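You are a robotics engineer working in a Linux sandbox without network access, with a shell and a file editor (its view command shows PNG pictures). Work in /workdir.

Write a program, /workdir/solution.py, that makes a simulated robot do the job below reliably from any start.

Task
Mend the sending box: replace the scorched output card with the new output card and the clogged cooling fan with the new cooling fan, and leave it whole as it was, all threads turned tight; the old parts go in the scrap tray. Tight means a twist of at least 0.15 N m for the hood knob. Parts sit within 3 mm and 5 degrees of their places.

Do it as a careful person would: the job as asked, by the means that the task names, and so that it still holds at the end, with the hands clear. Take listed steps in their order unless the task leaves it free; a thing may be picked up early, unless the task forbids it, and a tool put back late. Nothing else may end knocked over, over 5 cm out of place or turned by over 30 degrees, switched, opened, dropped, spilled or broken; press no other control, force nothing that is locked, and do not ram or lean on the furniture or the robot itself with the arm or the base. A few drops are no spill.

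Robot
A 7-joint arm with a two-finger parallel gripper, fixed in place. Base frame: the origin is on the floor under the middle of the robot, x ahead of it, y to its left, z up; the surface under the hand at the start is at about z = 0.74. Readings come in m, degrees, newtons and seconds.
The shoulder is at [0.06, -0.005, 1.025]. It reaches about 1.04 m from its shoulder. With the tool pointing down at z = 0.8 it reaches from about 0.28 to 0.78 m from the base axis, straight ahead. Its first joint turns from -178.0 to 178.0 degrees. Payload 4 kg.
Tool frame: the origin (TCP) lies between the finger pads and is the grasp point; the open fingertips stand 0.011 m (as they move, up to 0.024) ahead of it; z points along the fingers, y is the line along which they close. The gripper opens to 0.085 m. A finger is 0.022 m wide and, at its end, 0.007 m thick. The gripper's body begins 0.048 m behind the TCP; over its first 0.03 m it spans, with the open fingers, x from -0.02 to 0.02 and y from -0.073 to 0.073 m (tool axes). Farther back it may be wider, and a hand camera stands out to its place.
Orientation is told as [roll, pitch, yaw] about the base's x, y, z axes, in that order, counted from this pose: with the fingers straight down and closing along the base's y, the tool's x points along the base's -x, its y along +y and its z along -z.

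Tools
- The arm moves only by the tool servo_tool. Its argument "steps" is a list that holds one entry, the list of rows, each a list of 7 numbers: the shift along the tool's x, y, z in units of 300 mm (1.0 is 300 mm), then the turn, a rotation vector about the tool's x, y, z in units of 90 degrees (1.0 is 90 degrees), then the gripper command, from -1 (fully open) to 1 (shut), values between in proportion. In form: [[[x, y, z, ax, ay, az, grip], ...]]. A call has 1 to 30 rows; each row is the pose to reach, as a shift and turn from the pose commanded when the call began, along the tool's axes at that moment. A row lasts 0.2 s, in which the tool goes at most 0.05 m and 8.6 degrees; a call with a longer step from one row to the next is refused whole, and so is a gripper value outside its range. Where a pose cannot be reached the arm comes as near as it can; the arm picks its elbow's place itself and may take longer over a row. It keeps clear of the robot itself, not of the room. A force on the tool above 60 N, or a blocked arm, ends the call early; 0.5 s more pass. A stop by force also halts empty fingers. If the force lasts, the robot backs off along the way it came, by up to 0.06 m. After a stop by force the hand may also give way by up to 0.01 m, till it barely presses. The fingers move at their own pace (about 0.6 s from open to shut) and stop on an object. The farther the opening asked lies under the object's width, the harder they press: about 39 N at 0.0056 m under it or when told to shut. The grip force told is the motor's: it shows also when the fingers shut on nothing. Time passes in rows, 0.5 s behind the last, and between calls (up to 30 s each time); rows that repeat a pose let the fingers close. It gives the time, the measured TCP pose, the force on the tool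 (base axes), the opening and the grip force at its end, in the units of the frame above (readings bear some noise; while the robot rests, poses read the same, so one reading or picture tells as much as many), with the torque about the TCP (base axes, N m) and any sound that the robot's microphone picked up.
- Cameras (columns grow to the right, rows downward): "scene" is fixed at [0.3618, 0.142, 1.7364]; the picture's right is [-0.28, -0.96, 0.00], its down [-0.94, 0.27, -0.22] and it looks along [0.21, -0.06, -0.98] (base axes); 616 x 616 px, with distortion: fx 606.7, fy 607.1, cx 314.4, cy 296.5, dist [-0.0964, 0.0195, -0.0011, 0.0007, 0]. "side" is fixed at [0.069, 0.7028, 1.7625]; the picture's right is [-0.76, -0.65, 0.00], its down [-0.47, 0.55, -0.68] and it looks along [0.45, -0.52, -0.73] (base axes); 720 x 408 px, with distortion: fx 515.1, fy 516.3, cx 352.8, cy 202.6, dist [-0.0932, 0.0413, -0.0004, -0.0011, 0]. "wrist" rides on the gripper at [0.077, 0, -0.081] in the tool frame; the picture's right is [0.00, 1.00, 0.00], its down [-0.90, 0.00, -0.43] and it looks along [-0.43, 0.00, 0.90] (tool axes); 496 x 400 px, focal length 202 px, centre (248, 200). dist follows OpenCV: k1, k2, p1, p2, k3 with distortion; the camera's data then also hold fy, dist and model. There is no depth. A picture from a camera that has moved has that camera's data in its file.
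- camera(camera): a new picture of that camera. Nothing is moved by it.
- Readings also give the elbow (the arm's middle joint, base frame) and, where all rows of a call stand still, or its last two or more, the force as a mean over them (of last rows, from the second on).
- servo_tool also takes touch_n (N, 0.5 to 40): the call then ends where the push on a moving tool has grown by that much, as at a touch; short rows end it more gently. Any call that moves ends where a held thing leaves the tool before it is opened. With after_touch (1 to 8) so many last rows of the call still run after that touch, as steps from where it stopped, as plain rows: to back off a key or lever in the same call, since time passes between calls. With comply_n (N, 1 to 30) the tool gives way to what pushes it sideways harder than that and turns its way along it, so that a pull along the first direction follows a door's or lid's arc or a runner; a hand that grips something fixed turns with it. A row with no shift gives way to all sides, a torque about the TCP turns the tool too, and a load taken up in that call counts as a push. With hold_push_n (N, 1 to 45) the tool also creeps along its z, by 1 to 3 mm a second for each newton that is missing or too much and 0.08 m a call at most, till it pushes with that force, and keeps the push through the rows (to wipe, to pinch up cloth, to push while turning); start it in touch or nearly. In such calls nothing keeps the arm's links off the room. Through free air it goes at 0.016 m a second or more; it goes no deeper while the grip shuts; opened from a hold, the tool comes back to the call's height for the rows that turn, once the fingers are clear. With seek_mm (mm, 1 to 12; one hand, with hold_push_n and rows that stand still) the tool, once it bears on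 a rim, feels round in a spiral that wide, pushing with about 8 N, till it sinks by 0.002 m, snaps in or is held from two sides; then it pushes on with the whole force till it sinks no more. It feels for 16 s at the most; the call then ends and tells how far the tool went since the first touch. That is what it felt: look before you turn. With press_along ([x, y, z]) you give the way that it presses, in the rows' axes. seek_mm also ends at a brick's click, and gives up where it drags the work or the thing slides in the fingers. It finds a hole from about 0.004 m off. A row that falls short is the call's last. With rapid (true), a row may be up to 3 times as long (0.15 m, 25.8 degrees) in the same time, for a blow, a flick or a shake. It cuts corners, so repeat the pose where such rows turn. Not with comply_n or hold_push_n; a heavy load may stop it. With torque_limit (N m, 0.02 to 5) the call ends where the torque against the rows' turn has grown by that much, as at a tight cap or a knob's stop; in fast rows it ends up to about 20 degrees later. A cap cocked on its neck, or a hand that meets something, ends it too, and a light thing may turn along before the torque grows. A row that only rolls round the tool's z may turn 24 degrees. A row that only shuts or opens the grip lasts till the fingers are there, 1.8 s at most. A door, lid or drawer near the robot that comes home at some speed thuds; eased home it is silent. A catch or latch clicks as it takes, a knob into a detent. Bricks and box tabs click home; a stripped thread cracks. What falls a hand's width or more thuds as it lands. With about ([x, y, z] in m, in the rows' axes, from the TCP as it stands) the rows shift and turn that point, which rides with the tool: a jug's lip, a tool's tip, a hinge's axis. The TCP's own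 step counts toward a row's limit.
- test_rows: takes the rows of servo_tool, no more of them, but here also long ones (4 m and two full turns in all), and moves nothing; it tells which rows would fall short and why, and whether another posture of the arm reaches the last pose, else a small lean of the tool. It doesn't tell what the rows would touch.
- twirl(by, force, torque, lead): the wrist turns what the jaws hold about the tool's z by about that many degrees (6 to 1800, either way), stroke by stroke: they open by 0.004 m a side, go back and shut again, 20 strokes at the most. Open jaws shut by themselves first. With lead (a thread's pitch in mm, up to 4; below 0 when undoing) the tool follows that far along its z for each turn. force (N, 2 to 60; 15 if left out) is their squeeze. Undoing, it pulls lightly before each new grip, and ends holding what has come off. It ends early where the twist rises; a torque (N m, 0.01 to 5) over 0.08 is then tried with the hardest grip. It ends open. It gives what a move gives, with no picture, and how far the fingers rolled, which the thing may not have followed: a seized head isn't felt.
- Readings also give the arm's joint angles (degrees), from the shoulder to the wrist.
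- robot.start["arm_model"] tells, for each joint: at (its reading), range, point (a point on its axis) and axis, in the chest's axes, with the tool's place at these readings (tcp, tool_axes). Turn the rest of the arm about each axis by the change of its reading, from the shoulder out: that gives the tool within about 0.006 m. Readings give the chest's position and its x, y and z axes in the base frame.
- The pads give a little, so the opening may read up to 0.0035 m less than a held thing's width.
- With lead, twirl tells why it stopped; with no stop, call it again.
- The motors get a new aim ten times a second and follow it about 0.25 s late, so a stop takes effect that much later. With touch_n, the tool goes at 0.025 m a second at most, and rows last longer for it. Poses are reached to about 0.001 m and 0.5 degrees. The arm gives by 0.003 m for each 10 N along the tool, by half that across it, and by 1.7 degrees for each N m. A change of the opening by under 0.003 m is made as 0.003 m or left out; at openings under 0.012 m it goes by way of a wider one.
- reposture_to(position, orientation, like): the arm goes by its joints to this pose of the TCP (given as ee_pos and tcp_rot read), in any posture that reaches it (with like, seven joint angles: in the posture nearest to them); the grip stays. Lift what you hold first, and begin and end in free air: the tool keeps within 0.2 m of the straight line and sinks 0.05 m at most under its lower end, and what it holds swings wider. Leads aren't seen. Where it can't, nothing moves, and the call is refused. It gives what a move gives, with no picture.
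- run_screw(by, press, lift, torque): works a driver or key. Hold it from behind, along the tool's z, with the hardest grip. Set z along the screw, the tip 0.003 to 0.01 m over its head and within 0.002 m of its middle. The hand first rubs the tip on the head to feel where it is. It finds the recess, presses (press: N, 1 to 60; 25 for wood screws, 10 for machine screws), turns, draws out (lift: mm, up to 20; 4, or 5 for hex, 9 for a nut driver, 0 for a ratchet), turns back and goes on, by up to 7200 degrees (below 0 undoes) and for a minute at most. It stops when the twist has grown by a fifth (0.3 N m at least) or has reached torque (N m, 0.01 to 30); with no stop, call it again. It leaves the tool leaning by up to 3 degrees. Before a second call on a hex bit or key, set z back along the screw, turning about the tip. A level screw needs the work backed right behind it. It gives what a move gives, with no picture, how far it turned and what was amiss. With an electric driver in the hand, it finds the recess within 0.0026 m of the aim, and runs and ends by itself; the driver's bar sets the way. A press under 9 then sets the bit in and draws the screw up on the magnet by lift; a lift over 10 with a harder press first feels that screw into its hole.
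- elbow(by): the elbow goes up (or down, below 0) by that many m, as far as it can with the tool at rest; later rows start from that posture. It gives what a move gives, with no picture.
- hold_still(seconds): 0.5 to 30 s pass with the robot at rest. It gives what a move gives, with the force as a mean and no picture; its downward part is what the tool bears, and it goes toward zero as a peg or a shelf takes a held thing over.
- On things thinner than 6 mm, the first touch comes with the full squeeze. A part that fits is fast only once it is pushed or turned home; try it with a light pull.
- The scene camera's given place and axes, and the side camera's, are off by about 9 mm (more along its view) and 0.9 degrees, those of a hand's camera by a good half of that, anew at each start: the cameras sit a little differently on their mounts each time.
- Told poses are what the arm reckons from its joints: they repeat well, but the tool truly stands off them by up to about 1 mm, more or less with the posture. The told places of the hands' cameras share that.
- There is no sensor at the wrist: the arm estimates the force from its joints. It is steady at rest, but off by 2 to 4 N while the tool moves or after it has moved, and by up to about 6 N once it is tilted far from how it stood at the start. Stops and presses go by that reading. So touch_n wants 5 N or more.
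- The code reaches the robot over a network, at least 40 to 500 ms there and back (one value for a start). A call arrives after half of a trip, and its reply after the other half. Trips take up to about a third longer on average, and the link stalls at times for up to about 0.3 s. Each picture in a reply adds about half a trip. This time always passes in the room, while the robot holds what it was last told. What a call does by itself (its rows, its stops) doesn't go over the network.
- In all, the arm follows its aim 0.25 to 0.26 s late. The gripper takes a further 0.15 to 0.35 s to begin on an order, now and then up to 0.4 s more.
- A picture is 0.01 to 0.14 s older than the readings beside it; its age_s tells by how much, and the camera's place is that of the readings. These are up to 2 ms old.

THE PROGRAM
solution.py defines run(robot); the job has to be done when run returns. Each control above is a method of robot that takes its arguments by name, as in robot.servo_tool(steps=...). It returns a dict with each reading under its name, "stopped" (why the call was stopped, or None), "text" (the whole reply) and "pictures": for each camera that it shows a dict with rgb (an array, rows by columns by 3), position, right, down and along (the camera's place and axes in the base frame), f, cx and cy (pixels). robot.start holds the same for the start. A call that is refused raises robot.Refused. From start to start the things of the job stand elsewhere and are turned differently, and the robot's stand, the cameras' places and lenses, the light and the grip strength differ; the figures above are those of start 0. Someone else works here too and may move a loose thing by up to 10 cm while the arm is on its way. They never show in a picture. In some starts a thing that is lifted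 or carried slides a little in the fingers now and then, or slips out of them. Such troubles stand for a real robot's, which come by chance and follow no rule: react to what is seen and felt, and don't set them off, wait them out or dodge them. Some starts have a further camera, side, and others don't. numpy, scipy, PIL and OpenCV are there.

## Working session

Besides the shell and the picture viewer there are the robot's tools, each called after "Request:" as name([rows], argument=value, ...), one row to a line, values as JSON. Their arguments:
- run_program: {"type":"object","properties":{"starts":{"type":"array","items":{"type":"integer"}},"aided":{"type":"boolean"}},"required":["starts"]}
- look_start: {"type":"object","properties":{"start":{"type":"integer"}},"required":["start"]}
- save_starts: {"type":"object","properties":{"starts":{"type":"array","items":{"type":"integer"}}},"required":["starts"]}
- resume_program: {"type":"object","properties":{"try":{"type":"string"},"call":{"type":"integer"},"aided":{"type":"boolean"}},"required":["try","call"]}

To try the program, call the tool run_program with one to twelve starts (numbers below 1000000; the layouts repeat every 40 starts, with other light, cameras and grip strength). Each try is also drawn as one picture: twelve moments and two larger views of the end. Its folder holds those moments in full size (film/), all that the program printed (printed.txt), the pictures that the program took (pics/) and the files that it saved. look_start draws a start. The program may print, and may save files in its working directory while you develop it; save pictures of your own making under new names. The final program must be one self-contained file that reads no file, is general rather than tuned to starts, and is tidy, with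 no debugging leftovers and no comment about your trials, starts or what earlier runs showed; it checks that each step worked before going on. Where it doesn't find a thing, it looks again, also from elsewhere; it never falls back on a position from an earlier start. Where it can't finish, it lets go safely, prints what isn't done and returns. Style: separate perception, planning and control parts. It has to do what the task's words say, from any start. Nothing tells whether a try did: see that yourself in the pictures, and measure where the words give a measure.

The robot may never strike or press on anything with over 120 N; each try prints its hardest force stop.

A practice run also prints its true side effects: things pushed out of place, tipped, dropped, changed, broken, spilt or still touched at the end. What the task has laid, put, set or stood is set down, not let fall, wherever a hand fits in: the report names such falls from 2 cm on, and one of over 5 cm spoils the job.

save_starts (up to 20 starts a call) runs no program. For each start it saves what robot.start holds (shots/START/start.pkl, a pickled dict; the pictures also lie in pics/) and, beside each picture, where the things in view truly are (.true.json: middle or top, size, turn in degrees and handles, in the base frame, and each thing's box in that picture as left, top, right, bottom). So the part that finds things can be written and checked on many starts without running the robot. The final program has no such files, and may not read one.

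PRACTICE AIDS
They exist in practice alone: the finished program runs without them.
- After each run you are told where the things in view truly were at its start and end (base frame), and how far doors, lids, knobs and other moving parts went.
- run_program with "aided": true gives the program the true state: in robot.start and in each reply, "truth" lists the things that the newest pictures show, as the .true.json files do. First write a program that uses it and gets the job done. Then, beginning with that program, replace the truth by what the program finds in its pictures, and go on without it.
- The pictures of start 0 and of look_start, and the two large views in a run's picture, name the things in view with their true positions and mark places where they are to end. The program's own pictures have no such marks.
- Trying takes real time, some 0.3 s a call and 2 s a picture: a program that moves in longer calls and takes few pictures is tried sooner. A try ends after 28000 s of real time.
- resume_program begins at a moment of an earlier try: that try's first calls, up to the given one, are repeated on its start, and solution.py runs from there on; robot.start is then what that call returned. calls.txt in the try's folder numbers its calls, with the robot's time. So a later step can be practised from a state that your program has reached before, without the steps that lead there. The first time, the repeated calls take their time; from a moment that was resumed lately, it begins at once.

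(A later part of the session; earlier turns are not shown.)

View /workdir/tmp/a.png

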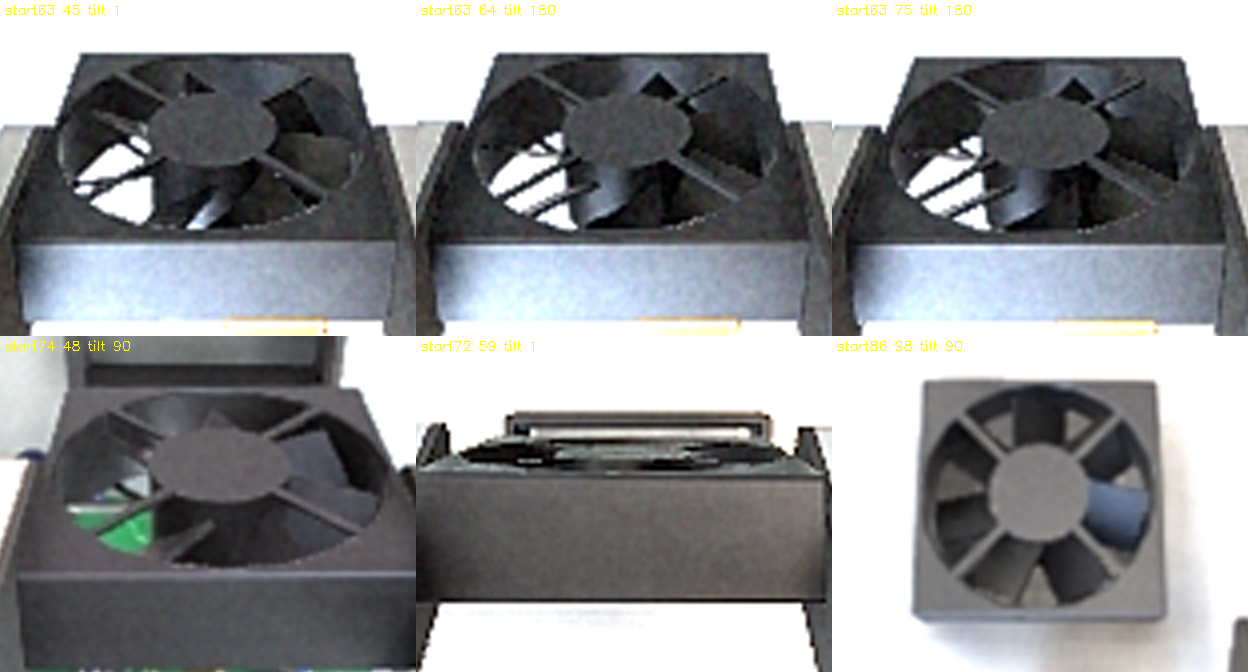

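```bash
cd /workdir && ls && diff <(cat src/*.py) good1.py | head -60; wc -l solution.py good1.py; cmp solution.py good1.py && echo same
```

```text
__pycache__
build.sh
dev.py
good1.py
lib0.py
old
old2
old3
old4
old5
old6
pics
py
runs
shots
solution.py
src
start0
tmp
1915c1915
<         """Take a thing for fitting. Returns its seat, the way round that suits the grip and turns the thing least."""
---
>         """Take a thing for fitting. Returns its seat, turned as suits the grip."""
1918,1919c1918
<         goals = [(0.2 * goal.gap(thing.last)[1], goal) for _, goal in self.seat_goals(seat, turns)]
<         return self.bench.box.pose.inverse() @ self.hand.choose(goals)
---
>         return self.bench.box.pose.inverse() @ self.hand.choose(self.seat_goals(seat, turns))
  2042 solution.py
  2042 good1.py
  4084 total
same
```

```bash
cd /workdir && cat src/60_job.py
```

```text
# ======================================================================
# The job
# ======================================================================

class Job:
    """The steps of the repair. Each begins with an empty hand and may be begun again after a Trouble."""

    TIGHT = 0.3     # N m
    ATTEMPTS = 6

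    def __init__(self, robot):
        self.robot, self.arm, self.reach, self.bench = robot, Arm(robot), Reach(robot.start), Bench()
        self.hand = Hand(self.arm, self.reach, self.bench)
        self.lookout = Lookout(self.hand)
        self.slot = None        # the seat of the scorched card
        bench = self.bench
        self.steps = [("find the box", lambda: self.lookout.discover_box(sorted(robot.start["pictures"]))),
                      ("find the tray and the spare parts", self.find_parts),
                      ("take off the hood knob", self.take_off_knob),
                      ("take off the hood", self.take_off_hood),
                      ("tell the scorched card from the sound one", self.inspect_inside),
                      ("put the scorched card in the scrap tray", lambda: self.scrap(bench.old_card)),
                      ("fit the new card", lambda: self.fit_part(bench.new_card, self.slot, self.push_card_home)),
                      ("put the clogged fan in the scrap tray", lambda: self.scrap(bench.old_fan)),
                      ("fit the new fan", lambda: self.fit_part(bench.new_fan, FAN_SOCKET, self.sink_fan)),
                      ("put the hood back", self.fit_hood),
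                      ("screw the hood knob on tight", self.fit_knob)]

    def work(self):
        while self.steps:
            self.persist(*self.steps[0])
            self.steps.pop(0)

    def persist(self, name, step):
        for _ in range(self.ATTEMPTS):
            try:
                self.empty_hand()
                return step()
            except Trouble as trouble:
                print(f"{name}: {trouble}")
                if isinstance(trouble, Dropped):
                    self.hand.note_drop()
        raise GiveUp(f"could not {name}")

    def finish(self):
        """Set down what is still held and draw the hand clear."""
        self.persist("draw the hand clear", lambda: self.hand.go(self.arm.aim.at_height(self.bench.level + 0.28)))

    # ---- taking things and putting them by

    def free_spots(self, thing):
        """Free places for a thing: the hood in front of the tray, others in front of the box."""
        bench, front = self.bench, self.bench.front
        wish = front.to_world((-0.13, -0.02, 0))
        if thing is bench.hood:
            wish = bench.under(bench.tray.pose).p - 0.16 * front.R[:, 0]
        spots = free_spots(bench, self.reach, thing, self.lookout.survey, wish)
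        if not spots:
            raise GiveUp(f"there is no free place for the {thing.name}")
        return spots

    def parking(self, thing):
        yaws = np.arange(0, 360, 180 if thing is self.bench.hood else 45)
        return lays_on(thing, self.free_spots(thing), self.bench.front.yaw + yaws)

    def park(self, goals):
        """Set the held thing down on the bench. Returns the goal that it took."""
        goal = self.hand.choose(goals)
        if not self.hand.lower(goal):
            self.bench.blocked.append(goal.p)
            raise Trouble(f"the place for the {self.hand.thing.name} is not free")
        self.hand.let_go()
        return goal

    def empty_hand(self, goals=None):
        """Set down what is held, at one of the goals or parking places if the grip allows, and free the fingers."""
        hand = self.hand
        if hand.thing:
            goals = goals or self.parking(hand.thing)
            if hand.best_of(goals):
                return self.park(goals)
            hand.lower_as_held(self.free_spots(hand.thing)[0][1])
        if hand.grip:
            hand.let_go()

    def reach_for(self, thing, move):
        """Bring the open fingers round a thing, with a last look on the way."""
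        thing.pose = move.pose
        self.hand.go((move.pose @ move.grip.tool).ahead(-APPROACH), move.grip.opening)
        if not self.lookout.confirm(thing):
            raise Trouble(f"the {thing.name} or something near it is no longer where it was")
        self.hand.close_in(thing, move.grip)

    def take(self, thing, move):
        self.reach_for(thing, move)
        self.hand.close_on(thing, thing.pose)
        self.hand.lift(0.028, 0.003)

    def pick_up(self, thing, goals, firmly=False):
        """Take a thing just seen such that it can go to one of the goals, setting it down on the way if need be."""
        bench, reach = self.bench, self.reach
        for _ in range(4):
            move = plan_move(bench, reach, thing, thing.pose, goals, firmly)
            if move:
                return self.take(thing, move)
            stations = plan_stations(bench, reach, thing, self.free_spots(thing)[:2], goals, firmly)
            move = plan_move(bench, reach, thing, thing.pose, stations) or plan_rescue(bench, reach, thing)
            if move is None:
                break
            self.take(thing, move)
            if not firmly and self.hand.best_of(goals):
                return
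            self.empty_hand(stations)
            self.lookout.find(thing)
        raise Trouble(f"there is no way to grip the {thing.name}")

    def put_aside(self, thing):
        """See to it that a thing stands free on the bench."""
        for _ in range(3):
            self.lookout.locate(thing)
            if thing not in self.bench.seats and self.bench.stands_free(thing):
                return
            self.pick_up(thing, self.parking(thing))
            if self.park(self.parking(thing)).tilt < 3:
                return
        raise Trouble(f"the {thing.name} does not stand upright")

    # ---- opening the box

    def find_parts(self):
        self.lookout.take_stock()
        for thing in (self.bench.tray, self.bench.new_card, self.bench.new_fan):
            if thing.pose is None:
                self.lookout.find(thing)

    def take_off_knob(self):
        hand, arm, bench, knob = self.hand, self.arm, self.bench, self.bench.knob
        if knob not in bench.seats:
            return self.put_aside(knob)
        if not self.lookout.confirm(knob):
            self.lookout.find_box()
        move = plan_move(bench, self.reach, knob, knob.pose, [(0, knob.pose)], firmly=True)
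        if move is None:
            raise GiveUp("the hood knob is out of reach")
        self.reach_for(knob, move)
        for _ in range(8):
            arm.twirl(by=-1800, lead=-1.0)
            if arm.stopped:
                break
        if "still held" not in arm.stopped:
            if "nothing" in arm.stopped:
                bench.lose(knob, knob.pose)
            raise Trouble("the knob has not come off into the fingers: " + arm.stopped)
        hand.close_on(knob, arm.pose @ move.grip.tool.inverse())
        hand.lift(0.025)
        self.park(self.parking(knob))

    def take_off_hood(self):
        self.put_aside(self.bench.hood)

    def inspect_inside(self):
        bench = self.bench
        pictures = self.lookout.look_from(view_poses(self.reach, bench.box.pose.to_world((0.03, 0, 0)), (-25, 25), 0.15))
        sighting = likeliest(search(BOX, pictures, disc(bench.box.pose.p, 0.12, BOX.grain),
                                    guesses=[bench.box.pose @ Pose(R=turned) for turned in HALF_TURNS]))
        if not believable(sighting):
            raise Trouble("the open box is not to be seen")
        if sighting.pose.gap(bench.box.pose)[1] > 90:
            bench.hood.pose = bench.hood.pose @ Pose(R=about_z(180))
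        bench.place_box(bench.under(sighting.pose))
        blueness = [card_blueness(pictures, bench.box.pose @ slot) for slot in CARD_SLOTS]
        if not abs(blueness[0] - blueness[1]) > 0.2:
            raise Trouble("the two cards look alike")
        self.slot, other = (CARD_SLOTS[i] for i in np.argsort(blueness))
        for thing, seat in ((bench.old_card, self.slot), (bench.sound_card, other), (bench.old_fan, FAN_SOCKET)):
            bench.seat(thing, seat)

    # ---- swapping the parts

    def scrap(self, thing):
        hand, lookout, bench = self.hand, self.lookout, self.bench
        lookout.locate(thing)
        if bench.in_tray(thing.pose.p):
            return
        self.pick_up(thing, tray_places(bench, thing))
        hand.go(hand.tool_for(hand.choose(tray_places(bench, thing))), clear=True)
        if not lookout.confirm(bench.tray):
            lookout.find(bench.tray)
        if not hand.lower(hand.choose(tray_places(bench, thing))):
            lookout.find(bench.tray)
            raise Trouble(f"the {thing.name} did not come down on the tray's floor")
        hand.let_go()
        lookout.find(thing)
        if not bench.in_tray(thing.pose.p):
            raise Trouble(f"the {thing.name} has not stayed in the tray")

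    def seat_goals(self, seat, turns):
        return [(0, self.bench.box.pose @ seat @ Pose(R=turned)) for turned in turns]

    def fetch(self, thing, seat, turns):
        """Take a thing for fitting. Returns its seat, the way round that suits the grip and turns the thing least."""
        self.lookout.find(thing)
        self.pick_up(thing, self.seat_goals(seat, turns), firmly=True)
        goals = [(0.2 * goal.gap(thing.last)[1], goal) for _, goal in self.seat_goals(seat, turns)]
        return self.bench.box.pose.inverse() @ self.hand.choose(goals)

    def over(self, seat, height):
        """The tool's pose that holds the thing so high over a seat."""
        return self.hand.tool_for((self.bench.box.pose @ seat).raised(height))

    def height_over(self, seat):
        return self.hand.height_over(self.bench.box.pose @ seat)

    def hover(self, seat, height):
        """Bring the held thing over its seat and measure the box from there. Returns the picture."""
        for _ in range(2):
            if self.arm.aim.gap(self.over(seat, height))[0] < 0.04:
                self.hand.slide(self.over(seat, height), 0.006)
            else:
                self.hand.go(self.over(seat, height))
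            picture = self.arm.look()
            if self.lookout.measure_box([picture]):
                return picture
            self.lookout.find_box()
        raise Trouble("the box does not show well from over it")

    def fit_part(self, thing, seat, insert):
        hand, lookout = self.hand, self.lookout
        if thing in self.bench.seats:
            return lookout.check_seated(thing)
        seat = self.fetch(thing, seat, HALF_TURNS)
        for attempt in range(4):
            if attempt or not lookout.check_grip(self.hover(seat, 0.045)):
                lookout.measure_grip(self.free_spots(thing)[0][1])
                hand.choose(self.seat_goals(seat, [UPRIGHT]))
            self.hover(seat, 0.02)
            hand.slide(self.over(seat, 0.017), 0.004)
            if insert(seat):
                hand.let_go(seat)
                return lookout.check_seated(thing)
            print(f"The {thing.name} did not go in.")
            hand.lift(0.025, 0.003)
        raise Trouble(f"the {thing.name} does not go in with this grip")

    def push_card_home(self, seat):
        arm = self.arm
        arm.feel(self.over(seat, -0.004), 0.001)
        if self.height_over(seat) > 0.0065 and self.hand.grip.width < 0.01:
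            arm.seek(push=20)
        in_mouth = self.height_over(seat) < 0.0065
        return arm.heard("snap") or self.height_over(seat) < 0.011 and arm.press(40 if in_mouth else 15, "snap")

    def sink_fan(self, seat):
        self.arm.feel(self.over(seat, -0.008))
        if self.height_over(seat) > 0.005:
            self.arm.seek(push=8)
        return self.height_over(seat) < 0.005

    # ---- closing the box

    def fit_hood(self):
        hand, arm, bench = self.hand, self.arm, self.bench
        if bench.hood in bench.seats:
            return self.lookout.check_seated(bench.hood)
        if bench.hood.pose is not None:
            self.lookout.find_box()
        seat = self.fetch(bench.hood, HOOD_SEAT, [UPRIGHT])
        hand.go(self.over(seat, 0.105))
        for _ in range(2):
            self.lookout.check_grip(arm.look(), widely=True)
            hand.slide(self.over(seat, 0.105), 0.01)
            arm.feel(self.over(seat, -0.006), 0.004, force=8)
            if 0.003 < self.height_over(seat) < 0.03:
                arm.seek(push=10)
            if abs(self.height_over(seat)) < 0.003:
                hand.let_go(seat)
                return self.lookout.check_seated(bench.hood)
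            hand.lift(0.105 - self.height_over(seat), 0.008)
        raise Trouble("the hood did not go down over the post")

    def start_knob(self, seat):
        """Slide the held knob onto the post. A touch on the hood's bar tells how high it sits in the fingers."""
        hand, arm = self.hand, self.arm
        beside = seat.shifted(vec(0, 0.032, 0))
        hand.slide(self.over(beside, 0.022), 0.008)
        if not arm.feel(self.over(beside, -0.008), 0.001, force=5):
            return False
        hand.held = arm.pose.inverse() @ (arm.pose @ hand.held).raised(-self.height_over(seat))
        hand.slide(self.over(beside, 0.016), 0.004)
        self.lookout.check_grip(self.hover(seat, 0.016))
        hand.slide(self.over(seat, 0.014), 0.004)
        arm.feel(self.over(seat, 0.0), 0.001, force=5)
        if self.height_over(seat) > 0.0068:
            arm.seek(push=8)
        return 0.003 < self.height_over(seat) < 0.007

    def fit_knob(self):
        hand, arm, bench, knob = self.hand, self.arm, self.bench, self.bench.knob
        if knob in bench.seats:
            self.take_off_knob()
        seat = self.fetch(knob, KNOB_SEAT, KNOB.turns[::3])
        self.hover(seat, 0.03)
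        if not self.start_knob(seat):
            hand.lift(0.02)
            raise Trouble("the knob did not slide onto the post")
        hand.thing, tight = None, 0
        bench.seat(knob, seat)
        for _ in range(8):
            arm.twirl(by=1800, lead=1.0, torque=self.TIGHT)
            tight += "rose to the torque" in arm.stopped
            if tight == 2 or "nothing" in arm.stopped:
                break
        hand.let_go()
        if self.lookout.check_seated(knob) > 0.002 or not tight:
            raise Trouble("the knob is not down tight")


def run(robot):
    job = Job(robot)
    try:
        job.work()
    except (GiveUp, robot.Refused) as reason:
        print(f"Giving up: {reason}. Not done: " + "; ".join(name for name, _ in job.steps) + ".")
    else:
        print("The box is mended.")
    try:
        job.finish()
    except (GiveUp, robot.Refused) as reason:
        print(f"Giving up: {reason}.")
```

```bash
cd /workdir && cat src/00_head.py src/10_geometry.py src/20_things.py
```

```text
"""Mend the sending box: swap the scorched output card and the clogged cooling fan.

The parts of this file: geometry, the things of the job, perception, planning, control, and the
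job itself, which strings them together and checks each step. Lengths are in m, angles in degrees.
"""
import functools
import itertools
from collections import namedtuple

import cv2
import numpy as np
from scipy import ndimage
from scipy.spatial.transform import Rotation


class Trouble(Exception):
    """A step did not work; it may be tried again."""


class Dropped(Trouble):
    """The held thing has left the hand."""


class GiveUp(Exception):
    """The job cannot be taken further."""


# ======================================================================
# Geometry
# ======================================================================

UP = np.array([0.0, 0.0, 1.0])
FINGERS_DOWN = np.diag([-1.0, 1.0, -1.0])


def vec(*values):
    return np.array(values, dtype=float)


def unit(v):
    return v / max(np.linalg.norm(v), 1e-12)


def wrap(angle, period=360.0):
    return (angle + period / 2) % period - period / 2


def turn(rotvec):
    """Rotation matrix of a rotation vector in degrees."""
    return Rotation.from_rotvec(rotvec, degrees=True).as_matrix()


def rotvec(matrix):
    return Rotation.from_matrix(matrix).as_rotvec(degrees=True)


def about_z(angle):
    return turn([0.0, 0.0, angle])


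def toward(direction):
    return vec(np.cos(np.radians(direction)), np.sin(np.radians(direction)), 0.0)


def heading(v):
    return float(np.degrees(np.arctan2(v[1], v[0])))


def angle_between(a, b):
    return float(np.degrees(np.arccos(np.clip(unit(a) @ unit(b), -1.0, 1.0))))


def ramp(value, zero, one):
    return np.clip((value - zero) / (one - zero), 0.0, 1.0)


def disc(centre, radius, step):
    """Level grid of points round a centre."""
    line = np.arange(-round(radius / step), round(radius / step) + 1) * step
    offsets = np.stack(np.meshgrid(line, line, [0.0]), axis=-1).reshape(-1, 3)
    return centre + offsets[np.linalg.norm(offsets, axis=1) <= radius + 1e-9]


class Pose:
    """A rigid placement: origin p and axes R (as columns)."""

    def __init__(self, p=(0.0, 0.0, 0.0), R=None):
        self.p = np.array(p, dtype=float)
        self.R = np.eye(3) if R is None else np.array(R, dtype=float)

    def __matmul__(self, other):
        return Pose(self.p + self.R @ other.p, self.R @ other.R)

    def inverse(self):
        return Pose(-self.R.T @ self.p, self.R.T)

    def to_world(self, points):
        return np.asarray(points, dtype=float) @ self.R.T + self.p

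    def to_local(self, points):
        return (np.asarray(points, dtype=float) - self.p) @ self.R

    def shifted(self, by):
        return Pose(self.p + by, self.R)

    def raised(self, by):
        return self.shifted(UP * by)

    def at_height(self, z):
        return self.raised(z - self.p[2])

    def nudged(self, step):
        """The pose after a step: a shift in mm, then a turn about its own origin."""
        return Pose(self.p + np.asarray(step[:3]) / 1000, turn(step[3:]) @ self.R)

    def ahead(self, by):
        return self.shifted(self.R[:, 2] * by)

    def gap(self, other):
        """Distance (m) and angle (degrees) to another pose."""
        return (float(np.linalg.norm(other.p - self.p)),
                float(np.linalg.norm(rotvec(self.R.T @ other.R))))

    @property
    def yaw(self):
        return heading(self.R[:, 0])

    @property
    def tilt(self):
        return angle_between(self.R[:, 2], UP)


def standing(p, yaw=0.0):
    return Pose(p, about_z(yaw))


def hand_pose(p, yaw, lean=(0.0, 0.0)):
    """Tool pose with the fingers down, turned by yaw and then tipped by a level rotation vector."""
    return Pose(p, turn([lean[0], lean[1], 0.0]) @ about_z(yaw) @ FINGERS_DOWN)


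def lean_toward(direction, angle):
    """Level rotation vector that swings the fingertips toward a compass direction (degrees)."""
    return angle * vec(np.sin(np.radians(direction)), -np.cos(np.radians(direction)))


def yaw_and_lean(pose):
    fingers = pose.R[:, 2]
    lean = lean_toward(heading(fingers), angle_between(fingers, -UP))
    upright = turn([-lean[0], -lean[1], 0.0]) @ pose.R @ FINGERS_DOWN
    return heading(upright[:, 0]), lean


class Prism:
    """An upright convex prism; colour names what tells it from its surroundings in a picture."""

    def __init__(self, corners, low, high, colour=None):
        corners = np.asarray(corners, dtype=float)
        count = len(corners)
        sides = np.roll(corners, -1, axis=0) - corners
        outward = np.c_[sides[:, 1], -sides[:, 0], np.zeros(count)]
        outward /= np.linalg.norm(outward, axis=1, keepdims=True)
        self.colour = colour
        self.points = np.r_[np.c_[corners, np.full(count, low)], np.c_[corners, np.full(count, high)]]
        self.centre = self.points.mean(axis=0)
        self.half = np.ptp(self.points, axis=0) / 2
        self.normals = np.r_[outward, [-UP, UP]]
        self.offsets = np.r_[np.sum(outward[:, :2] * corners, axis=1), -low, high]
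        edges = []
        for i in range(count):
            j = (i + 1) % count
            edges += [(i, j, i, count), (count + i, count + j, i, count + 1), (j, count + j, i, j)]
        self.ends, self.faces = np.hsplit(np.array(edges), 2)

    def rim(self, eyes):
        """Which edges bound the prism as seen from an eye, or from each of several."""
        facing = eyes @ self.normals.T > self.offsets
        return facing[..., self.faces[:, 0]] != facing[..., self.faces[:, 1]]

    def along_edges(self, counts):
        """So many evenly spread points on each edge, and the edge that each lies on."""
        edge = np.repeat(np.arange(len(counts)), counts)
        share = (np.arange(len(edge)) - (np.cumsum(counts) - counts)[edge] + 0.5) / counts[edge]
        start, end = self.points[self.ends[edge, 0]], self.points[self.ends[edge, 1]]
        return start + (end - start) * share[:, None], edge

    def grown(self, points, by):
        """Where points of the prism would lie if it were larger on all sides."""
        return self.centre + (points - self.centre) * np.maximum(self.half + by, 0.0) / self.half

    def skin(self, spacing):
        """Points all over the prism's faces."""
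        lines = [np.linspace(-1, 1, int(2 * half / spacing) + 2) for half in self.half]
        grid = np.stack(np.meshgrid(*lines), axis=-1).reshape(-1, 3)
        rays = grid[np.abs(grid).max(axis=1) == 1] * self.half
        return self.centre + rays / (rays @ self.normals.T / (self.offsets - self.normals @ self.centre)).max(axis=1)[:, None]

    def hides(self, eye, points, margin=0.0):
        """Which of the points lie in or behind the prism as seen from eye."""
        room = self.offsets + margin - self.normals @ eye
        rate = (points - eye) @ self.normals.T
        crossing = room / np.where(np.abs(rate) < 1e-12, 1e-12, rate)
        enter = np.where(rate <= -1e-12, crossing, 0.0).max(axis=1)
        leave = np.where(rate > -1e-12, crossing, 1.0).min(axis=1)
        return np.maximum(enter, 0.0) < np.minimum(leave, 1.0)

    def distance(self, points):
        """A lower bound of each point's distance to the prism, negative inside."""
        return (points @ self.normals.T - self.offsets).max(axis=1)


def block(width, length, low, high, colour=None, at=(0.0, 0.0)):
    corners = vec((-1, -1), (1, -1), (1, 1), (-1, 1)) * (width / 2, length / 2) + at
    return Prism(corners, low, high, colour)


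def rounded_block(width, length, low, high, radius, colour):
    x, y = width / 2, length / 2
    half = vec((radius - x, -y), (x - radius, -y), (x, radius - y), (x, y - radius))
    return Prism(np.r_[half, -half], low, high, colour)


def cylinder(radius, low, high, colour=None, sides=24):
    angles = np.arange(sides) * 2 * np.pi / sides
    return Prism(radius * np.c_[np.cos(angles), np.sin(angles)], low, high, colour)


def corners_of(shape, pose):
    return pose.to_world(np.vstack([part.points for part in shape]))


# ======================================================================
# The things of the job and the hand: shapes, ways to rest, ways to be held
# ======================================================================

BENCH_LEVEL = 0.74

# How a thing can rest: its axes, its origin's height over the support, the yaw after which it
# looks the same, and the shape that shows of it.
Rest = namedtuple("Rest", "axes height period shape")

# A family of grips: the direction of closing in the thing's frame, its width there, the room that
# the open jaws leave, the height of the point that the pads centre on, how far the fingertips may
# reach past that point (mm, the best first), the leans about the closing line, its dislike, and
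# whether it will do for fitting the thing.
Hold = namedtuple("Hold", "across width room pivot depths leans cost firm", defaults=(True,))


class Kind:
    """A kind of thing.

    grain is the step in which it is sought and turns leave it as it was. lays are groups of attitudes
    in which it may be set down, each with its dislike; from each it settles into its group's first.
    """

    def __init__(self, shape, rests, grain, holds=(), turns=(np.eye(3),), lays=([(0, np.eye(3))],)):
        self.shape, self.rests, self.grain = shape, rests, grain
        self.holds, self.turns, self.lays = holds, turns, lays


class Thing:
    """One thing, where it is believed to be, and where it last was if it is lost."""

    def __init__(self, name, kind):
        self.name, self.kind, self.pose, self.last = name, kind, None, None


def leans_up_to(limit):
    return tuple(range(-limit, limit + 1, 10))


def either_way(*leans):
    return (*leans, *(-lean for lean in leans))


def corner_depths(lean):
    """Depths at which just a corner of each leaning fingertip reaches past a thin board, by 5 mm down to 2 mm."""
    return tuple((bite - 11 * np.cos(np.radians(lean))) / np.sin(np.radians(lean)) for bite in (5, 4, 3.5, 3, 2.5, 2))


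UPRIGHT = np.eye(3)
HALF_TURNS = (UPRIGHT, about_z(180))

# The box's frame: the origin is under the post, y points to the end with the cards.
CARD_SLOTS = [Pose((x, 0.046, 0.0385)) for x in (-0.026, 0.026)]
FAN_SOCKET = Pose((0.0, -0.062, 0.040))
HOOD_SEAT = Pose((0.0, 0.0, 0.007))
KNOB_SEAT = Pose((0.0, 0.0, 0.0955))
BOX_SHAPE = [block(0.1277, 0.1877, 0.0017, 0.0065, "dark"),
             block(0.0994, 0.0996, 0.0148, 0.015, "green", (0.0, 0.032)),
             block(0.0577, 0.0219, 0.015, 0.0286, "black", FAN_SOCKET.p[:2]),
             block(0.112, 0.172, 0.0065, 0.0148),
             cylinder(0.004, 0.015, 0.096, sides=8),
             *[block(0.0092, 0.0545, 0.015, 0.023, at=slot.p[:2]) for slot in CARD_SLOTS],
             *[block(0.024, 0.011, 0.015, 0.029, at=(x, -0.026)) for x in (-0.033, 0.033)]]
BOX = Kind(BOX_SHAPE, [Rest(UPRIGHT, 0.0, 360, BOX_SHAPE)], 0.005)

CLOSED_SHAPE = [block(0.120, 0.180, 0.007, 0.073, "blue"), block(0.030, 0.100, 0.073, 0.087, "unblue"),
                cylinder(0.0138, 0.087, 0.103, "yellow"), BOX_SHAPE[0]]
CLOSED_BOX = Kind(CLOSED_SHAPE, [Rest(UPRIGHT, 0.0, 180, CLOSED_SHAPE[:3])], 0.008)

HOOD_SHAPE = [block(0.120, 0.180, 0.0, 0.066, "blue"), block(0.030, 0.100, 0.066, 0.080, "unblue")]
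HOOD = Kind(HOOD_SHAPE, [Rest(UPRIGHT, 0.0, 180, HOOD_SHAPE)], 0.008,
            [Hold(0, 0.030, 0.011, 0.073, (4,), (0,), 0)])

KNOB_SHAPE = [cylinder(0.0138, -0.0085, 0.0075, "yellow")]
KNOB_HOLDS = [Hold(0, 0.028, 0.011, 0.0, (5,), (0,), 0),
              Hold(0, 0.028, 0.008, 0.0, (5, 2, 0, -2), either_way(15, 30, 45, 60, 120, 135, 150, 165), 20, False)]
KNOB_LAYS = [[(dislike, turn([tilt, 0, 0])) for dislike, tilt in group]
             for group in (((0, 0), (40, 30), (50, 45)), ((400, 90), (420, 105)))]
ON_EDGE = turn([90, 0, 0])
KNOB = Kind(KNOB_SHAPE, [Rest(UPRIGHT, 0.0085, 1, KNOB_SHAPE), Rest(ON_EDGE, 0.014, 180, KNOB_SHAPE)], 0.003,
            KNOB_HOLDS, [about_z(angle) for angle in range(0, 360, 15)], KNOB_LAYS)

CARD_TAB = block(0.008, 0.022, 0.0065, 0.0235)
CARD_TONGUE = block(0.002, 0.044, -0.0225, -0.0155, "yellow")
CARD_SHAPE = [block(0.0022, 0.0555, -0.0155, 0.022, "inky"), CARD_TAB, CARD_TONGUE]
CARD_OVER_HOLDER = [block(0.0022, 0.0555, -0.005, 0.022, "inky"), CARD_TAB]
CARD_END_ON = [block(0.0022, 0.0168, -0.0155, 0.022, "inky", (0.0, 0.0194)),
               block(0.0022, 0.0168, 0.0218, 0.022, "inky", (0.0, -0.0194))]
CARD_FLAT = turn([0, 84, 0])
CARD_LAYS = [[(dislike, turn([0, tilt, 0])) for dislike, tilt in ((0, 84), (10, 50), (15, 25), (10, 130), (15, 155))]]
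CARD_HOLDS = [Hold(0, 0.008, 0.009, 0.0145, (6,), leans_up_to(20), 0),
              Hold(0, 0.008, 0.007, 0.0145, (6,), either_way(30, 45, 60, 75, 90, 110), 30),
              Hold(90, 0.056, 0.006, 0.010, (6, 3), leans_up_to(50), 25),
              *[Hold(90, 0.056, 0.006, 0.001, corner_depths(lean), either_way(lean), 45) for lean in (30, 40, 50, 60)],
              Hold(90, 0.056, 0.006, 0.008, (6, 3, 2.5, 2), either_way(75, 85, 95, 115), 30, False)]
NEW_CARD = Kind(CARD_SHAPE, [Rest(UPRIGHT, 0.0262, 180, CARD_OVER_HOLDER), Rest(CARD_FLAT, 0.0035, 360, CARD_SHAPE)],
                0.003, CARD_HOLDS, HALF_TURNS, CARD_LAYS)
OLD_CARD_SHAPE = [block(0.0022, 0.0555, -0.0155, 0.022, "sooty"), CARD_TAB, CARD_TONGUE]
OLD_CARD = Kind(OLD_CARD_SHAPE, [Rest(CARD_FLAT, 0.0035, 360, OLD_CARD_SHAPE)], 0.003, CARD_HOLDS, HALF_TURNS, CARD_LAYS)


def fan_kind(colour):
    shape = [block(0.0494, 0.014, -0.025, 0.0247, colour)]
    holds = [Hold(0, 0.050, 0.008, 0.012, (10,), leans_up_to(50), 0),
             Hold(90, 0.015, 0.009, 0.012, (10,), leans_up_to(40), 25),
             Hold(0, 0.050, 0.006, 0.004, (3, 0, -1, -2), either_way(40, 50, 60), 20, False),
             Hold(0, 0.050, 0.006, 0.0, (5, 2), either_way(75, 90), 10, False)]
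    turns = [turn([0, angle, 0]) @ flip for angle in (0, 90, 180, 270) for flip in HALF_TURNS]
    return Kind(shape, [Rest(UPRIGHT, 0.025, 180, shape), Rest(ON_EDGE, 0.0075, 90, shape)],
                0.003, holds, turns, [[(0, UPRIGHT)], [(10, ON_EDGE)]])


NEW_FAN, OLD_FAN = fan_kind("black"), fan_kind("dusty")
FAN_IN_HAND = fan_kind("dim").shape

HOLDER = Kind([block(0.044, 0.084, 0.0, 0.022)], [], 0.0)
PULLER = Kind([block(0.022, 0.061, 0.046, 0.065), block(0.018, 0.018, 0.014, 0.046), block(0.034, 0.056, 0.0, 0.014)],
              [Rest(UPRIGHT, 0.0, 180, [rounded_block(0.018, 0.059, 0.049, 0.062, 0.003, "red")])], 0.004)
TRAY_FLOOR = 0.004
TRAY = Kind([block(0.170, 0.130, 0.0, TRAY_FLOOR),
             *[block(0.008, 0.130, 0.0, 0.030, at=(x, 0.0)) for x in (-0.081, 0.081)],
             *[block(0.170, 0.008, 0.0, 0.030, at=(0.0, y)) for y in (-0.061, 0.061)]],
            [Rest(UPRIGHT, 0.0, 180, [rounded_block(0.169, 0.130, 0.004, 0.030, 0.007, "red")])], 0.007)

FULL_OPENING = 0.085
CAMERA_MOUNT = Pose((0.0768, 0.0, -0.0808), turn([0, -25.53, 0]) @ about_z(90))


def fingertip_lead(opening):
    """How far the fingertips stand ahead of the grasp point; they swing forward as they close."""
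    return float(np.sqrt(0.05715 ** 2 - (opening / 2 - 0.0053) ** 2)) - 0.0327


def hand_shape(opening):
    """Blocks in the tool frame that enclose the fingers and the gripper's body."""
    tip, half = fingertip_lead(opening), opening / 2
    span = 0.124 + 0.26 * opening
    parts = [block(0.076, span, -0.140, -0.078), block(0.040, span, -0.078, -0.048)]
    for side in (-1, 1):
        for width, thickness, low, high in ((0.022, 0.008, tip - 0.038, tip),
                                            (0.016, 0.018, tip - 0.038, tip - 0.010),
                                            (0.040, 0.032, -0.048, tip - 0.036),
                                            (0.036, 0.052, -0.048, tip - 0.046)):
            outer = min(half + thickness, span / 2)
            if high > low:
                parts.append(block(width, outer - half, low, high, at=(0.0, side * (half + outer) / 2)))
    return parts


@functools.lru_cache(maxsize=None)
def hand_points(opening_mm):
    """Points in the tool frame all over the hand, its camera and the wrist behind them."""
    body, knuckles, *fingers = hand_shape(opening_mm / 1000)
    camera, wrist = block(0.070, 0.070, -0.125, -0.068, at=(0.068, 0.0)), block(0.09, 0.09, -0.31, -0.14)
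    return np.vstack([part.skin(0.005) for part in fingers] + [knuckles.skin(0.008)]
                     + [part.skin(0.014) for part in (body, camera, wrist)])
```

```bash
cd /workdir && cat src/55_hand.py
```

```text
class Hand:
    """Moves about over the bench, takes things and sets them down."""

    def __init__(self, arm, reach, bench):
        self.arm, self.reach, self.bench = arm, reach, bench
        self.thing = None       # what is held
        self.held = None        # its pose in the tool frame
        self.grip = None        # the grip that the fingers are in, until they are drawn off

    def _points(self, opening):
        """Points in the tool frame all over the hand, as it is and at this opening, and over its load."""
        widths = {int(np.clip(round(1000 * width), 0, 85)) for width in (self.arm.reply["width"], opening)}
        points = [hand_points(width)[::2] for width in widths]
        if self.thing:
            points += [self.held.to_world(part.skin(0.006)) for part in self.thing.kind.shape]
        return np.vstack(points)

    def go(self, goal, opening=FULL_OPENING, clear=False):
        """Take the tool to a pose, raised till it is clear if so asked, by a route that is clear of everything."""
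        arm = self.arm
        self.unwind()
        points = self._points(arm.reply["width"] if self.thing else opening)
        goal = self.reach.nearest(goal)
        if clear:
            goal = raised_clear(self.bench, self.reach, goal, points)
        if not self.thing:
            arm.opening = opening
        arm.travel(plan_route(self.bench, self.reach, arm.aim, goal, points, 0.025 if self.thing else 0.04, arm.roll))

    def slide(self, goal, step):
        """Take the tool straight to a pose, or as near as is in reach."""
        self.arm.travel([self.reach.nearest(pose) for pose in self.arm.line_to(goal, step)])

    def unwind(self):
        """Take up the usual posture if the arm is turned far from it, bent back at the wrist or at a joint's end."""
        arm, reach, joints = self.arm, self.reach, self.arm.reply["joint angles"]
        bearing = reach.bearing(arm.pose.p)
        if abs(wrap(joints[0] - bearing)) > 75 or joints[5] < 0 or "at its end" in arm.reply["text"]:
            high = reach.nearest(arm.aim.at_height(max(arm.aim.p[2], self.bench.level + 0.28)))
            arm.follow([reach.nearest(pose) for pose in arm.line_to(high, 0.02)])
            arm.reposture(reach.shoulder + 0.42 * toward(bearing) + UP * 0.05, bearing)

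    def lift(self, height, step=0.004):
        self.slide(self.arm.aim.raised(height), step)

    def close_in(self, thing, grip):
        """From above, bring the open fingers round a thing."""
        arm, tool, self.grip = self.arm, thing.pose @ grip.tool, grip
        self.slide(tool.ahead(-0.03), 0.01)
        if arm.feel(tool, step=0.004, force=8) and arm.pose.gap(tool)[0] > 0.002:
            raise Trouble(f"the fingers met something on their way to the {thing.name}")
        arm.move(tool)

    def close_on(self, thing, pose):
        """Shut the fingers on a thing at this pose; the pads centre it and square it to the closing line."""
        self.bench.lose(thing, pose)
        if not self.arm.close_on(self.grip.width):
            raise Trouble(f"the fingers did not close on the {thing.name}")
        miss = self.arm.pose.inverse() @ pose @ self.grip.tool
        square = turn(np.degrees(np.cross(miss.R[:, 1], (0, 1, 0))))
        self.thing, self.held = thing, Pose(miss.p * (1, 0, 1), square @ miss.R) @ self.grip.tool.inverse()

    def tool_for(self, pose):
        """The tool's pose that puts the held thing at this pose."""
        return pose @ self.held.inverse()

    def height_over(self, pose):
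        return (self.arm.pose @ self.held).p[2] - pose.p[2]

    def best_of(self, goals):
        """The best of the goals for the present grip, as (dislike, pose); None if none will do."""
        return plan_set_down(self.bench, self.reach, self.thing, self.grip._replace(tool=self.held.inverse()), goals)

    def choose(self, goals):
        choice = self.best_of(goals)
        if choice is None:
            raise Trouble(f"the {self.thing.name} sits too awkwardly in the fingers")
        return choice[1]

    def lower(self, goal):
        """Lower the held thing until it bears on something. Returns whether that was about at the goal."""
        self.go(self.tool_for(goal.raised(0.035)))
        if self.arm.feel(self.tool_for(goal.raised(-0.016))) and self.height_over(goal) < 0.018:
            return True
        self.lift(0.03)
        return False

    def lower_as_held(self, spot):
        """With the fingers straight down, lower the held thing over a spot until it or they touch."""
        tool = hand_pose(spot, yaw_and_lean(self.arm.aim)[0])
        tool = tool.raised(self._points(self.grip.width)[:, 2].max())
        self.go(tool.raised(0.035))
        self.arm.feel(tool.raised(-0.016))

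    def let_go(self, seat=None):
        """Open the fingers and draw them off; the thing stays where it is, or in this seat of the box."""
        arm = self.arm
        arm.set_opening(self.grip.opening)
        if seat:
            self.bench.seat(self.thing, seat)
        elif self.thing:
            self.thing.pose = arm.pose @ self.held
        self.thing = self.grip = None
        self.slide(arm.aim.ahead(-APPROACH), 0.008)

    def note_drop(self):
        if self.thing:
            self.bench.lose(self.thing, self.arm.pose @ self.held)
            self.thing = None


def nearest_alike(pose, former, turns):
    """Of the poses that look the same, the one that is turned least from the former."""
    return min((pose @ Pose(R=symmetry) for symmetry in turns), key=lambda other: other.gap(former)[1])


class Lookout:
    """Takes the hand's camera round and keeps what is believed about the bench up to date."""

    def __init__(self, hand):
        self.hand, self.arm, self.reach, self.bench = hand, hand.arm, hand.reach, hand.bench
        self.survey = []        # pictures of the whole work area
        self.views = {}         # for each loose thing: its last sighting and the pictures of it

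    def look_from(self, poses):
        pictures = []
        if self.arm.aim.gap(poses[-1])[1] < self.arm.aim.gap(poses[0])[1]:
            poses = poses[::-1]
        for pose in poses:
            self.hand.go(pose, clear=True)
            pictures.append(self.arm.look())
        self.review(pictures)
        return pictures

    def overview(self, shift=(0.0, 0.0)):
        """Pictures of the whole work area from high up."""
        front = self.bench.front
        stations = ((-0.13, 0.17, 150), (-0.07, 0.02, 215), (-0.13, -0.20, 160))
        return self.look_from([hand_pose(front.to_world((x + shift[0], y + shift[1], 0.27)), front.yaw + yaw)
                               for x, y, yaw in stations])

    def _load(self, picture):
        """The held thing as a cover in a picture."""
        return [(self.hand.thing.kind.shape, picture.tool @ self.hand.held)] if self.hand.thing else []

    # ---- the box

    def discover_box(self, cameras):
        """Find the closed box, and by it the bench's level and the hand camera's true place."""
        arm, reach, bench = self.arm, self.reach, self.bench
        anywhere, doubt, sighting = disc(vec(0.55, 0, bench.level), 0.55, CLOSED_BOX.grain), (8, 8, 8, 1, 1, 6), None
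        for camera in cameras:
            if not believable(sighting):
                sighting = likeliest(search(CLOSED_BOX, [arm.look(camera)], anywhere, doubt=doubt))
        if not believable(sighting):
            bearing = wrap(reach.bearing(arm.pose.p) + 40, 120)
            self.hand.go(hand_pose(reach.shoulder + 0.4 * toward(bearing) + UP * 0.05, bearing + 180))
            raise Trouble("the box is not in sight")
        centre = bench.under(sighting.pose).p
        bearing = reach.bearing(centre)
        swings = (-120, -40, 40, 120) if arm.roll < 0 else (120, 40, -40, -120)
        poses = view_poses(reach, centre, swings, 0.18)
        poses += [hand_pose(centre + UP * 0.17, bearing + 180 + swings[-1] * 0.75, lean_toward(bearing + side, 24))
                  for side in (-75, 75)]
        pictures = [self.look_from([pose])[0] for pose in poses]
        sighting = likeliest(search(CLOSED_BOX, pictures[:1], disc(centre, 0.14, CLOSED_BOX.grain), doubt=doubt))
        if not believable(sighting):
            raise Trouble("the box is not where it seemed to be")
        mount, fit = calibrate(pictures, bench.under(sighting.pose))
        if fit.support < 0.75:
            raise Trouble("the views of the box do not agree")
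        arm.mount, bench.level, self.survey = mount, fit.pose.p[2], pictures[:4]
        bench.front = standing(fit.pose.p, bearing + wrap(fit.pose.yaw - bearing, 180))
        bench.place_box(bench.front)
        bench.seat(bench.hood, HOOD_SEAT)
        bench.seat(bench.knob, KNOB_SEAT)

    def measure_box(self, pictures):
        """Bring the box's pose up to date. Returns whether it was near where it was believed."""
        bench = self.bench
        shape, covers = BOX_SHAPE, [(thing.kind.shape, thing.pose) for thing in bench.seats]
        if bench.hood in bench.seats:
            shape, covers = [part for part in CLOSED_SHAPE if part.colour != "yellow"], []
        fit = fit_pose(pictures, shape, bench.box.pose, (3, 3, 0.3, 0.1, 0.1, 2), (8, 4, 2, 2),
                       covers + self._load(pictures[-1]))
        if fit.support > 0.6:
            bench.place_box(bench.under(fit.pose))
        return fit.support > 0.6

    def find_box(self):
        """Look for the box where it was, and round about if it has been moved. Returns the pictures."""
        bench = self.bench
        kind, turns = (CLOSED_BOX, HALF_TURNS) if bench.hood in bench.seats else (BOX, [UPRIGHT])
        for height in (0.17, 0.26):
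            pictures = self.look_from(view_poses(self.reach, bench.box.pose.p, height=height))
            if self.measure_box(pictures):
                return pictures
            sighting = likeliest(search(kind, pictures, disc(bench.box.pose.p, 0.15, kind.grain)))
            if believable(sighting):
                bench.place_box(nearest_alike(bench.under(sighting.pose), bench.box.pose, turns))
                if self.measure_box(pictures):
                    return pictures
        raise Trouble("the box is not to be seen")

    def check_seated(self, thing):
        """Look whether a part that was fitted is in its place. Returns how much too high it seems to sit."""
        pictures = self.find_box()
        sighting = Evidence(pictures, thing.kind.shape[:1], self.bench.solids([thing])).sighting(
            thing.pose, (2, 2, 3, 2, 2, 2), thing.kind.grain)
        least = 0.35 if thing.kind is NEW_CARD else 0.7     # a card in its slot shows little of its outline
        if sighting.support < least or sighting.support > 0.7 and sighting.pose.gap(thing.pose)[0] > 0.004:
            self.bench.lose(thing, thing.pose)
            raise Trouble(f"the {thing.name} does not sit in its place")
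        return sighting.pose.p[2] - thing.pose.p[2]

    # ---- loose things

    def sightings(self, thing, pictures, centre, radius, guesses=()):
        """Sightings of a thing within a radius: resting on the bench and, given guesses, in any other attitude."""
        bench, kind = self.bench, thing.kind
        others = bench.solids([thing])
        found = search(kind, pictures, bench.ground(centre, radius, kind.grain), others)
        if guesses and kind.holds:
            ground, heights = bench.ground(centre, radius, 2 * kind.grain), np.arange(0.004, 0.11, 2 * kind.grain)
            places = np.vstack([ground + UP * height for height in heights])
            found += search_tumbled(kind, pictures, places, bench.level - 0.001, others, guesses)
        return [sighting for sighting in found if bench.on_bench(sighting.pose.p[None])[0]]

    def accept(self, thing, sighting, pictures):
        """Believe a sighting; a thing that looks alike both ways round keeps the way it had."""
        bench, former = self.bench, thing.pose or thing.last
        thing.pose, self.views[thing] = sighting.pose, (sighting, pictures)
        if thing is bench.hood:
            thing.pose = nearest_alike(thing.pose, former, HALF_TURNS)
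        if thing is bench.knob:
            thing.pose = knob_the_right_way(pictures, thing.pose)
        if sighting.shape is CARD_OVER_HOLDER:
            bench.holder.pose = bench.under(thing.pose)

    def take_stock(self):
        """Look over the work area for the bench's edges and for the things that stand upright round the box."""
        bench, front = self.bench, self.bench.front
        self.survey += self.overview()
        edges = [bench_edge(self.survey, front.p, front.yaw + side + np.arange(-3, 4)) for side in (90, 180)]
        bench.edges = [edge for edge in edges if edge]
        for thing in (bench.tray, bench.puller, bench.new_card, bench.new_fan):
            ground = bench.ground(front.p, 0.42, thing.kind.grain, margin=0.033)
            sighting = likeliest(search(thing.kind, self.survey, ground, bench.solids([thing]), thing.kind.rests[:1]))
            if believable(sighting):
                self.accept(thing, sighting, self.survey)

    def review(self, pictures):
        """Follow the hood and the tray where the pictures show that they were moved. Returns whether one was."""
        bench, moved = self.bench, False
        for thing in (bench.hood, bench.tray):
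            if thing.pose is None or thing in bench.seats:
                continue
            fit = fit_pose(pictures, thing.kind.rests[0].shape, thing.pose, np.ones(6), (3, 2),
                           bench.solids([thing]) + self._load(pictures[-1]))
            if fit.count > 40 and fit.support < 0.3:
                sighting = likeliest(self.sightings(thing, pictures, thing.pose.p, 0.13))
                if merit(sighting) > 1.3:
                    self.accept(thing, sighting, pictures)
                    moved = True
        return moved

    def inspect(self, thing, pose, earlier=(), lenience=0.0):
        """Look closely at where a thing may be, from all round unless it plainly rests there. Returns whether it is there."""
        scale = 1.5 if thing.kind.shape[0].half.max() > 0.05 else 1.0
        pictures = self.look_from(close_views(self.reach, thing.kind, pose, 0.10 * scale))
        sighting = likeliest(self.sightings(thing, pictures, pose.p, 0.03))
        if earlier or merit(sighting) < 1.4 or thing is self.bench.knob and sighting.pose.tilt > 20:
            pictures += [*earlier, *self.look_from(view_poses(self.reach, pose.p, ALL_ROUND, 0.11 * scale, 0.09 * scale))]
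            sighting = likeliest(self.sightings(thing, pictures, pose.p, 0.03, guesses=[pose]))
        if believable(sighting, lenience):
            self.accept(thing, sighting, pictures)
        return believable(sighting, lenience)

    def find(self, thing):
        """Look closely at a loose thing; if it is not where it was believed, look round there, then all over."""
        bench = self.bench
        if thing.pose is not None:
            if self.inspect(thing, thing.pose):
                return
            bench.lose(thing, thing.pose)
        for sweep, shift in enumerate(([None] if thing.last else []) + [(0, 0), (0.05, 0.07), (-0.04, -0.07)]):
            if shift is None:
                centre, radius = bench.under(thing.last).p, 0.22
                pictures = self.look_from(view_poses(self.reach, centre, ALL_ROUND, 0.28 if thing is bench.hood else 0.17))
            else:
                centre, radius, pictures = bench.front.p, 0.5, self.overview(shift)
            if bench.hood.pose is not None:
                self.measure_box(pictures)
            guesses = [thing.last or bench.front, *bench.empty_seats(thing)]
            for pose in leads(self.sightings(thing, pictures, centre, radius, guesses), 3):
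                if self.inspect(thing, pose, pictures, 0.04 * sweep):
                    return
        raise GiveUp(f"the {thing.name} is not to be found")

    def locate(self, thing):
        if thing in self.bench.seats:
            self.find_box()
        else:
            self.find(thing)

    def confirm(self, thing):
        """One more look from where the hand is. Returns whether the thing and those round it are as believed."""
        former, picture = thing.pose, self.arm.look()
        if self.review([picture]):
            return False
        if thing in self.bench.seats:
            seen = self.measure_box([picture])
            thing.pose = nearest_alike(thing.pose, former, thing.kind.turns)
            return seen
        sighting, views = self.views[thing]
        others = self.bench.solids([thing]) + self._load(picture)
        alone, jointly = (fit_pose(pictures, sighting.shape, former, np.minimum(sighting.doubt, 1), (3, 2, 2), others,
                                   lookalikes(others, sighting.shape[0].colour))
                          for pictures in ([picture], [*views, picture]))
        seen = alone.support > 0.5 or alone.count < 8
        if seen:
            thing.pose = jointly.pose
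        return seen

    # ---- the held thing

    def check_grip(self, picture, widely=False):
        """Refit how the held thing sits in the fingers. Returns whether the picture shows that well."""
        hand = self.hand
        fit = pose_in_hand(hand.thing.kind, picture, hand.held, self.bench.solids(), widely)
        sure = fit.count >= 12 and fit.support > (0.55 if widely else 0.8 if hand.thing.kind is NEW_FAN else 0.72)
        if sure:
            hand.held = fit.pose
        return sure

    def measure_grip(self, spot):
        """Hold the thing over a spot of bare bench to see how it sits in the fingers."""
        self.hand.go(hand_pose(spot + UP * 0.09, yaw_and_lean(self.arm.aim)[0]))
        return self.check_grip(self.arm.look(), widely=True)
```

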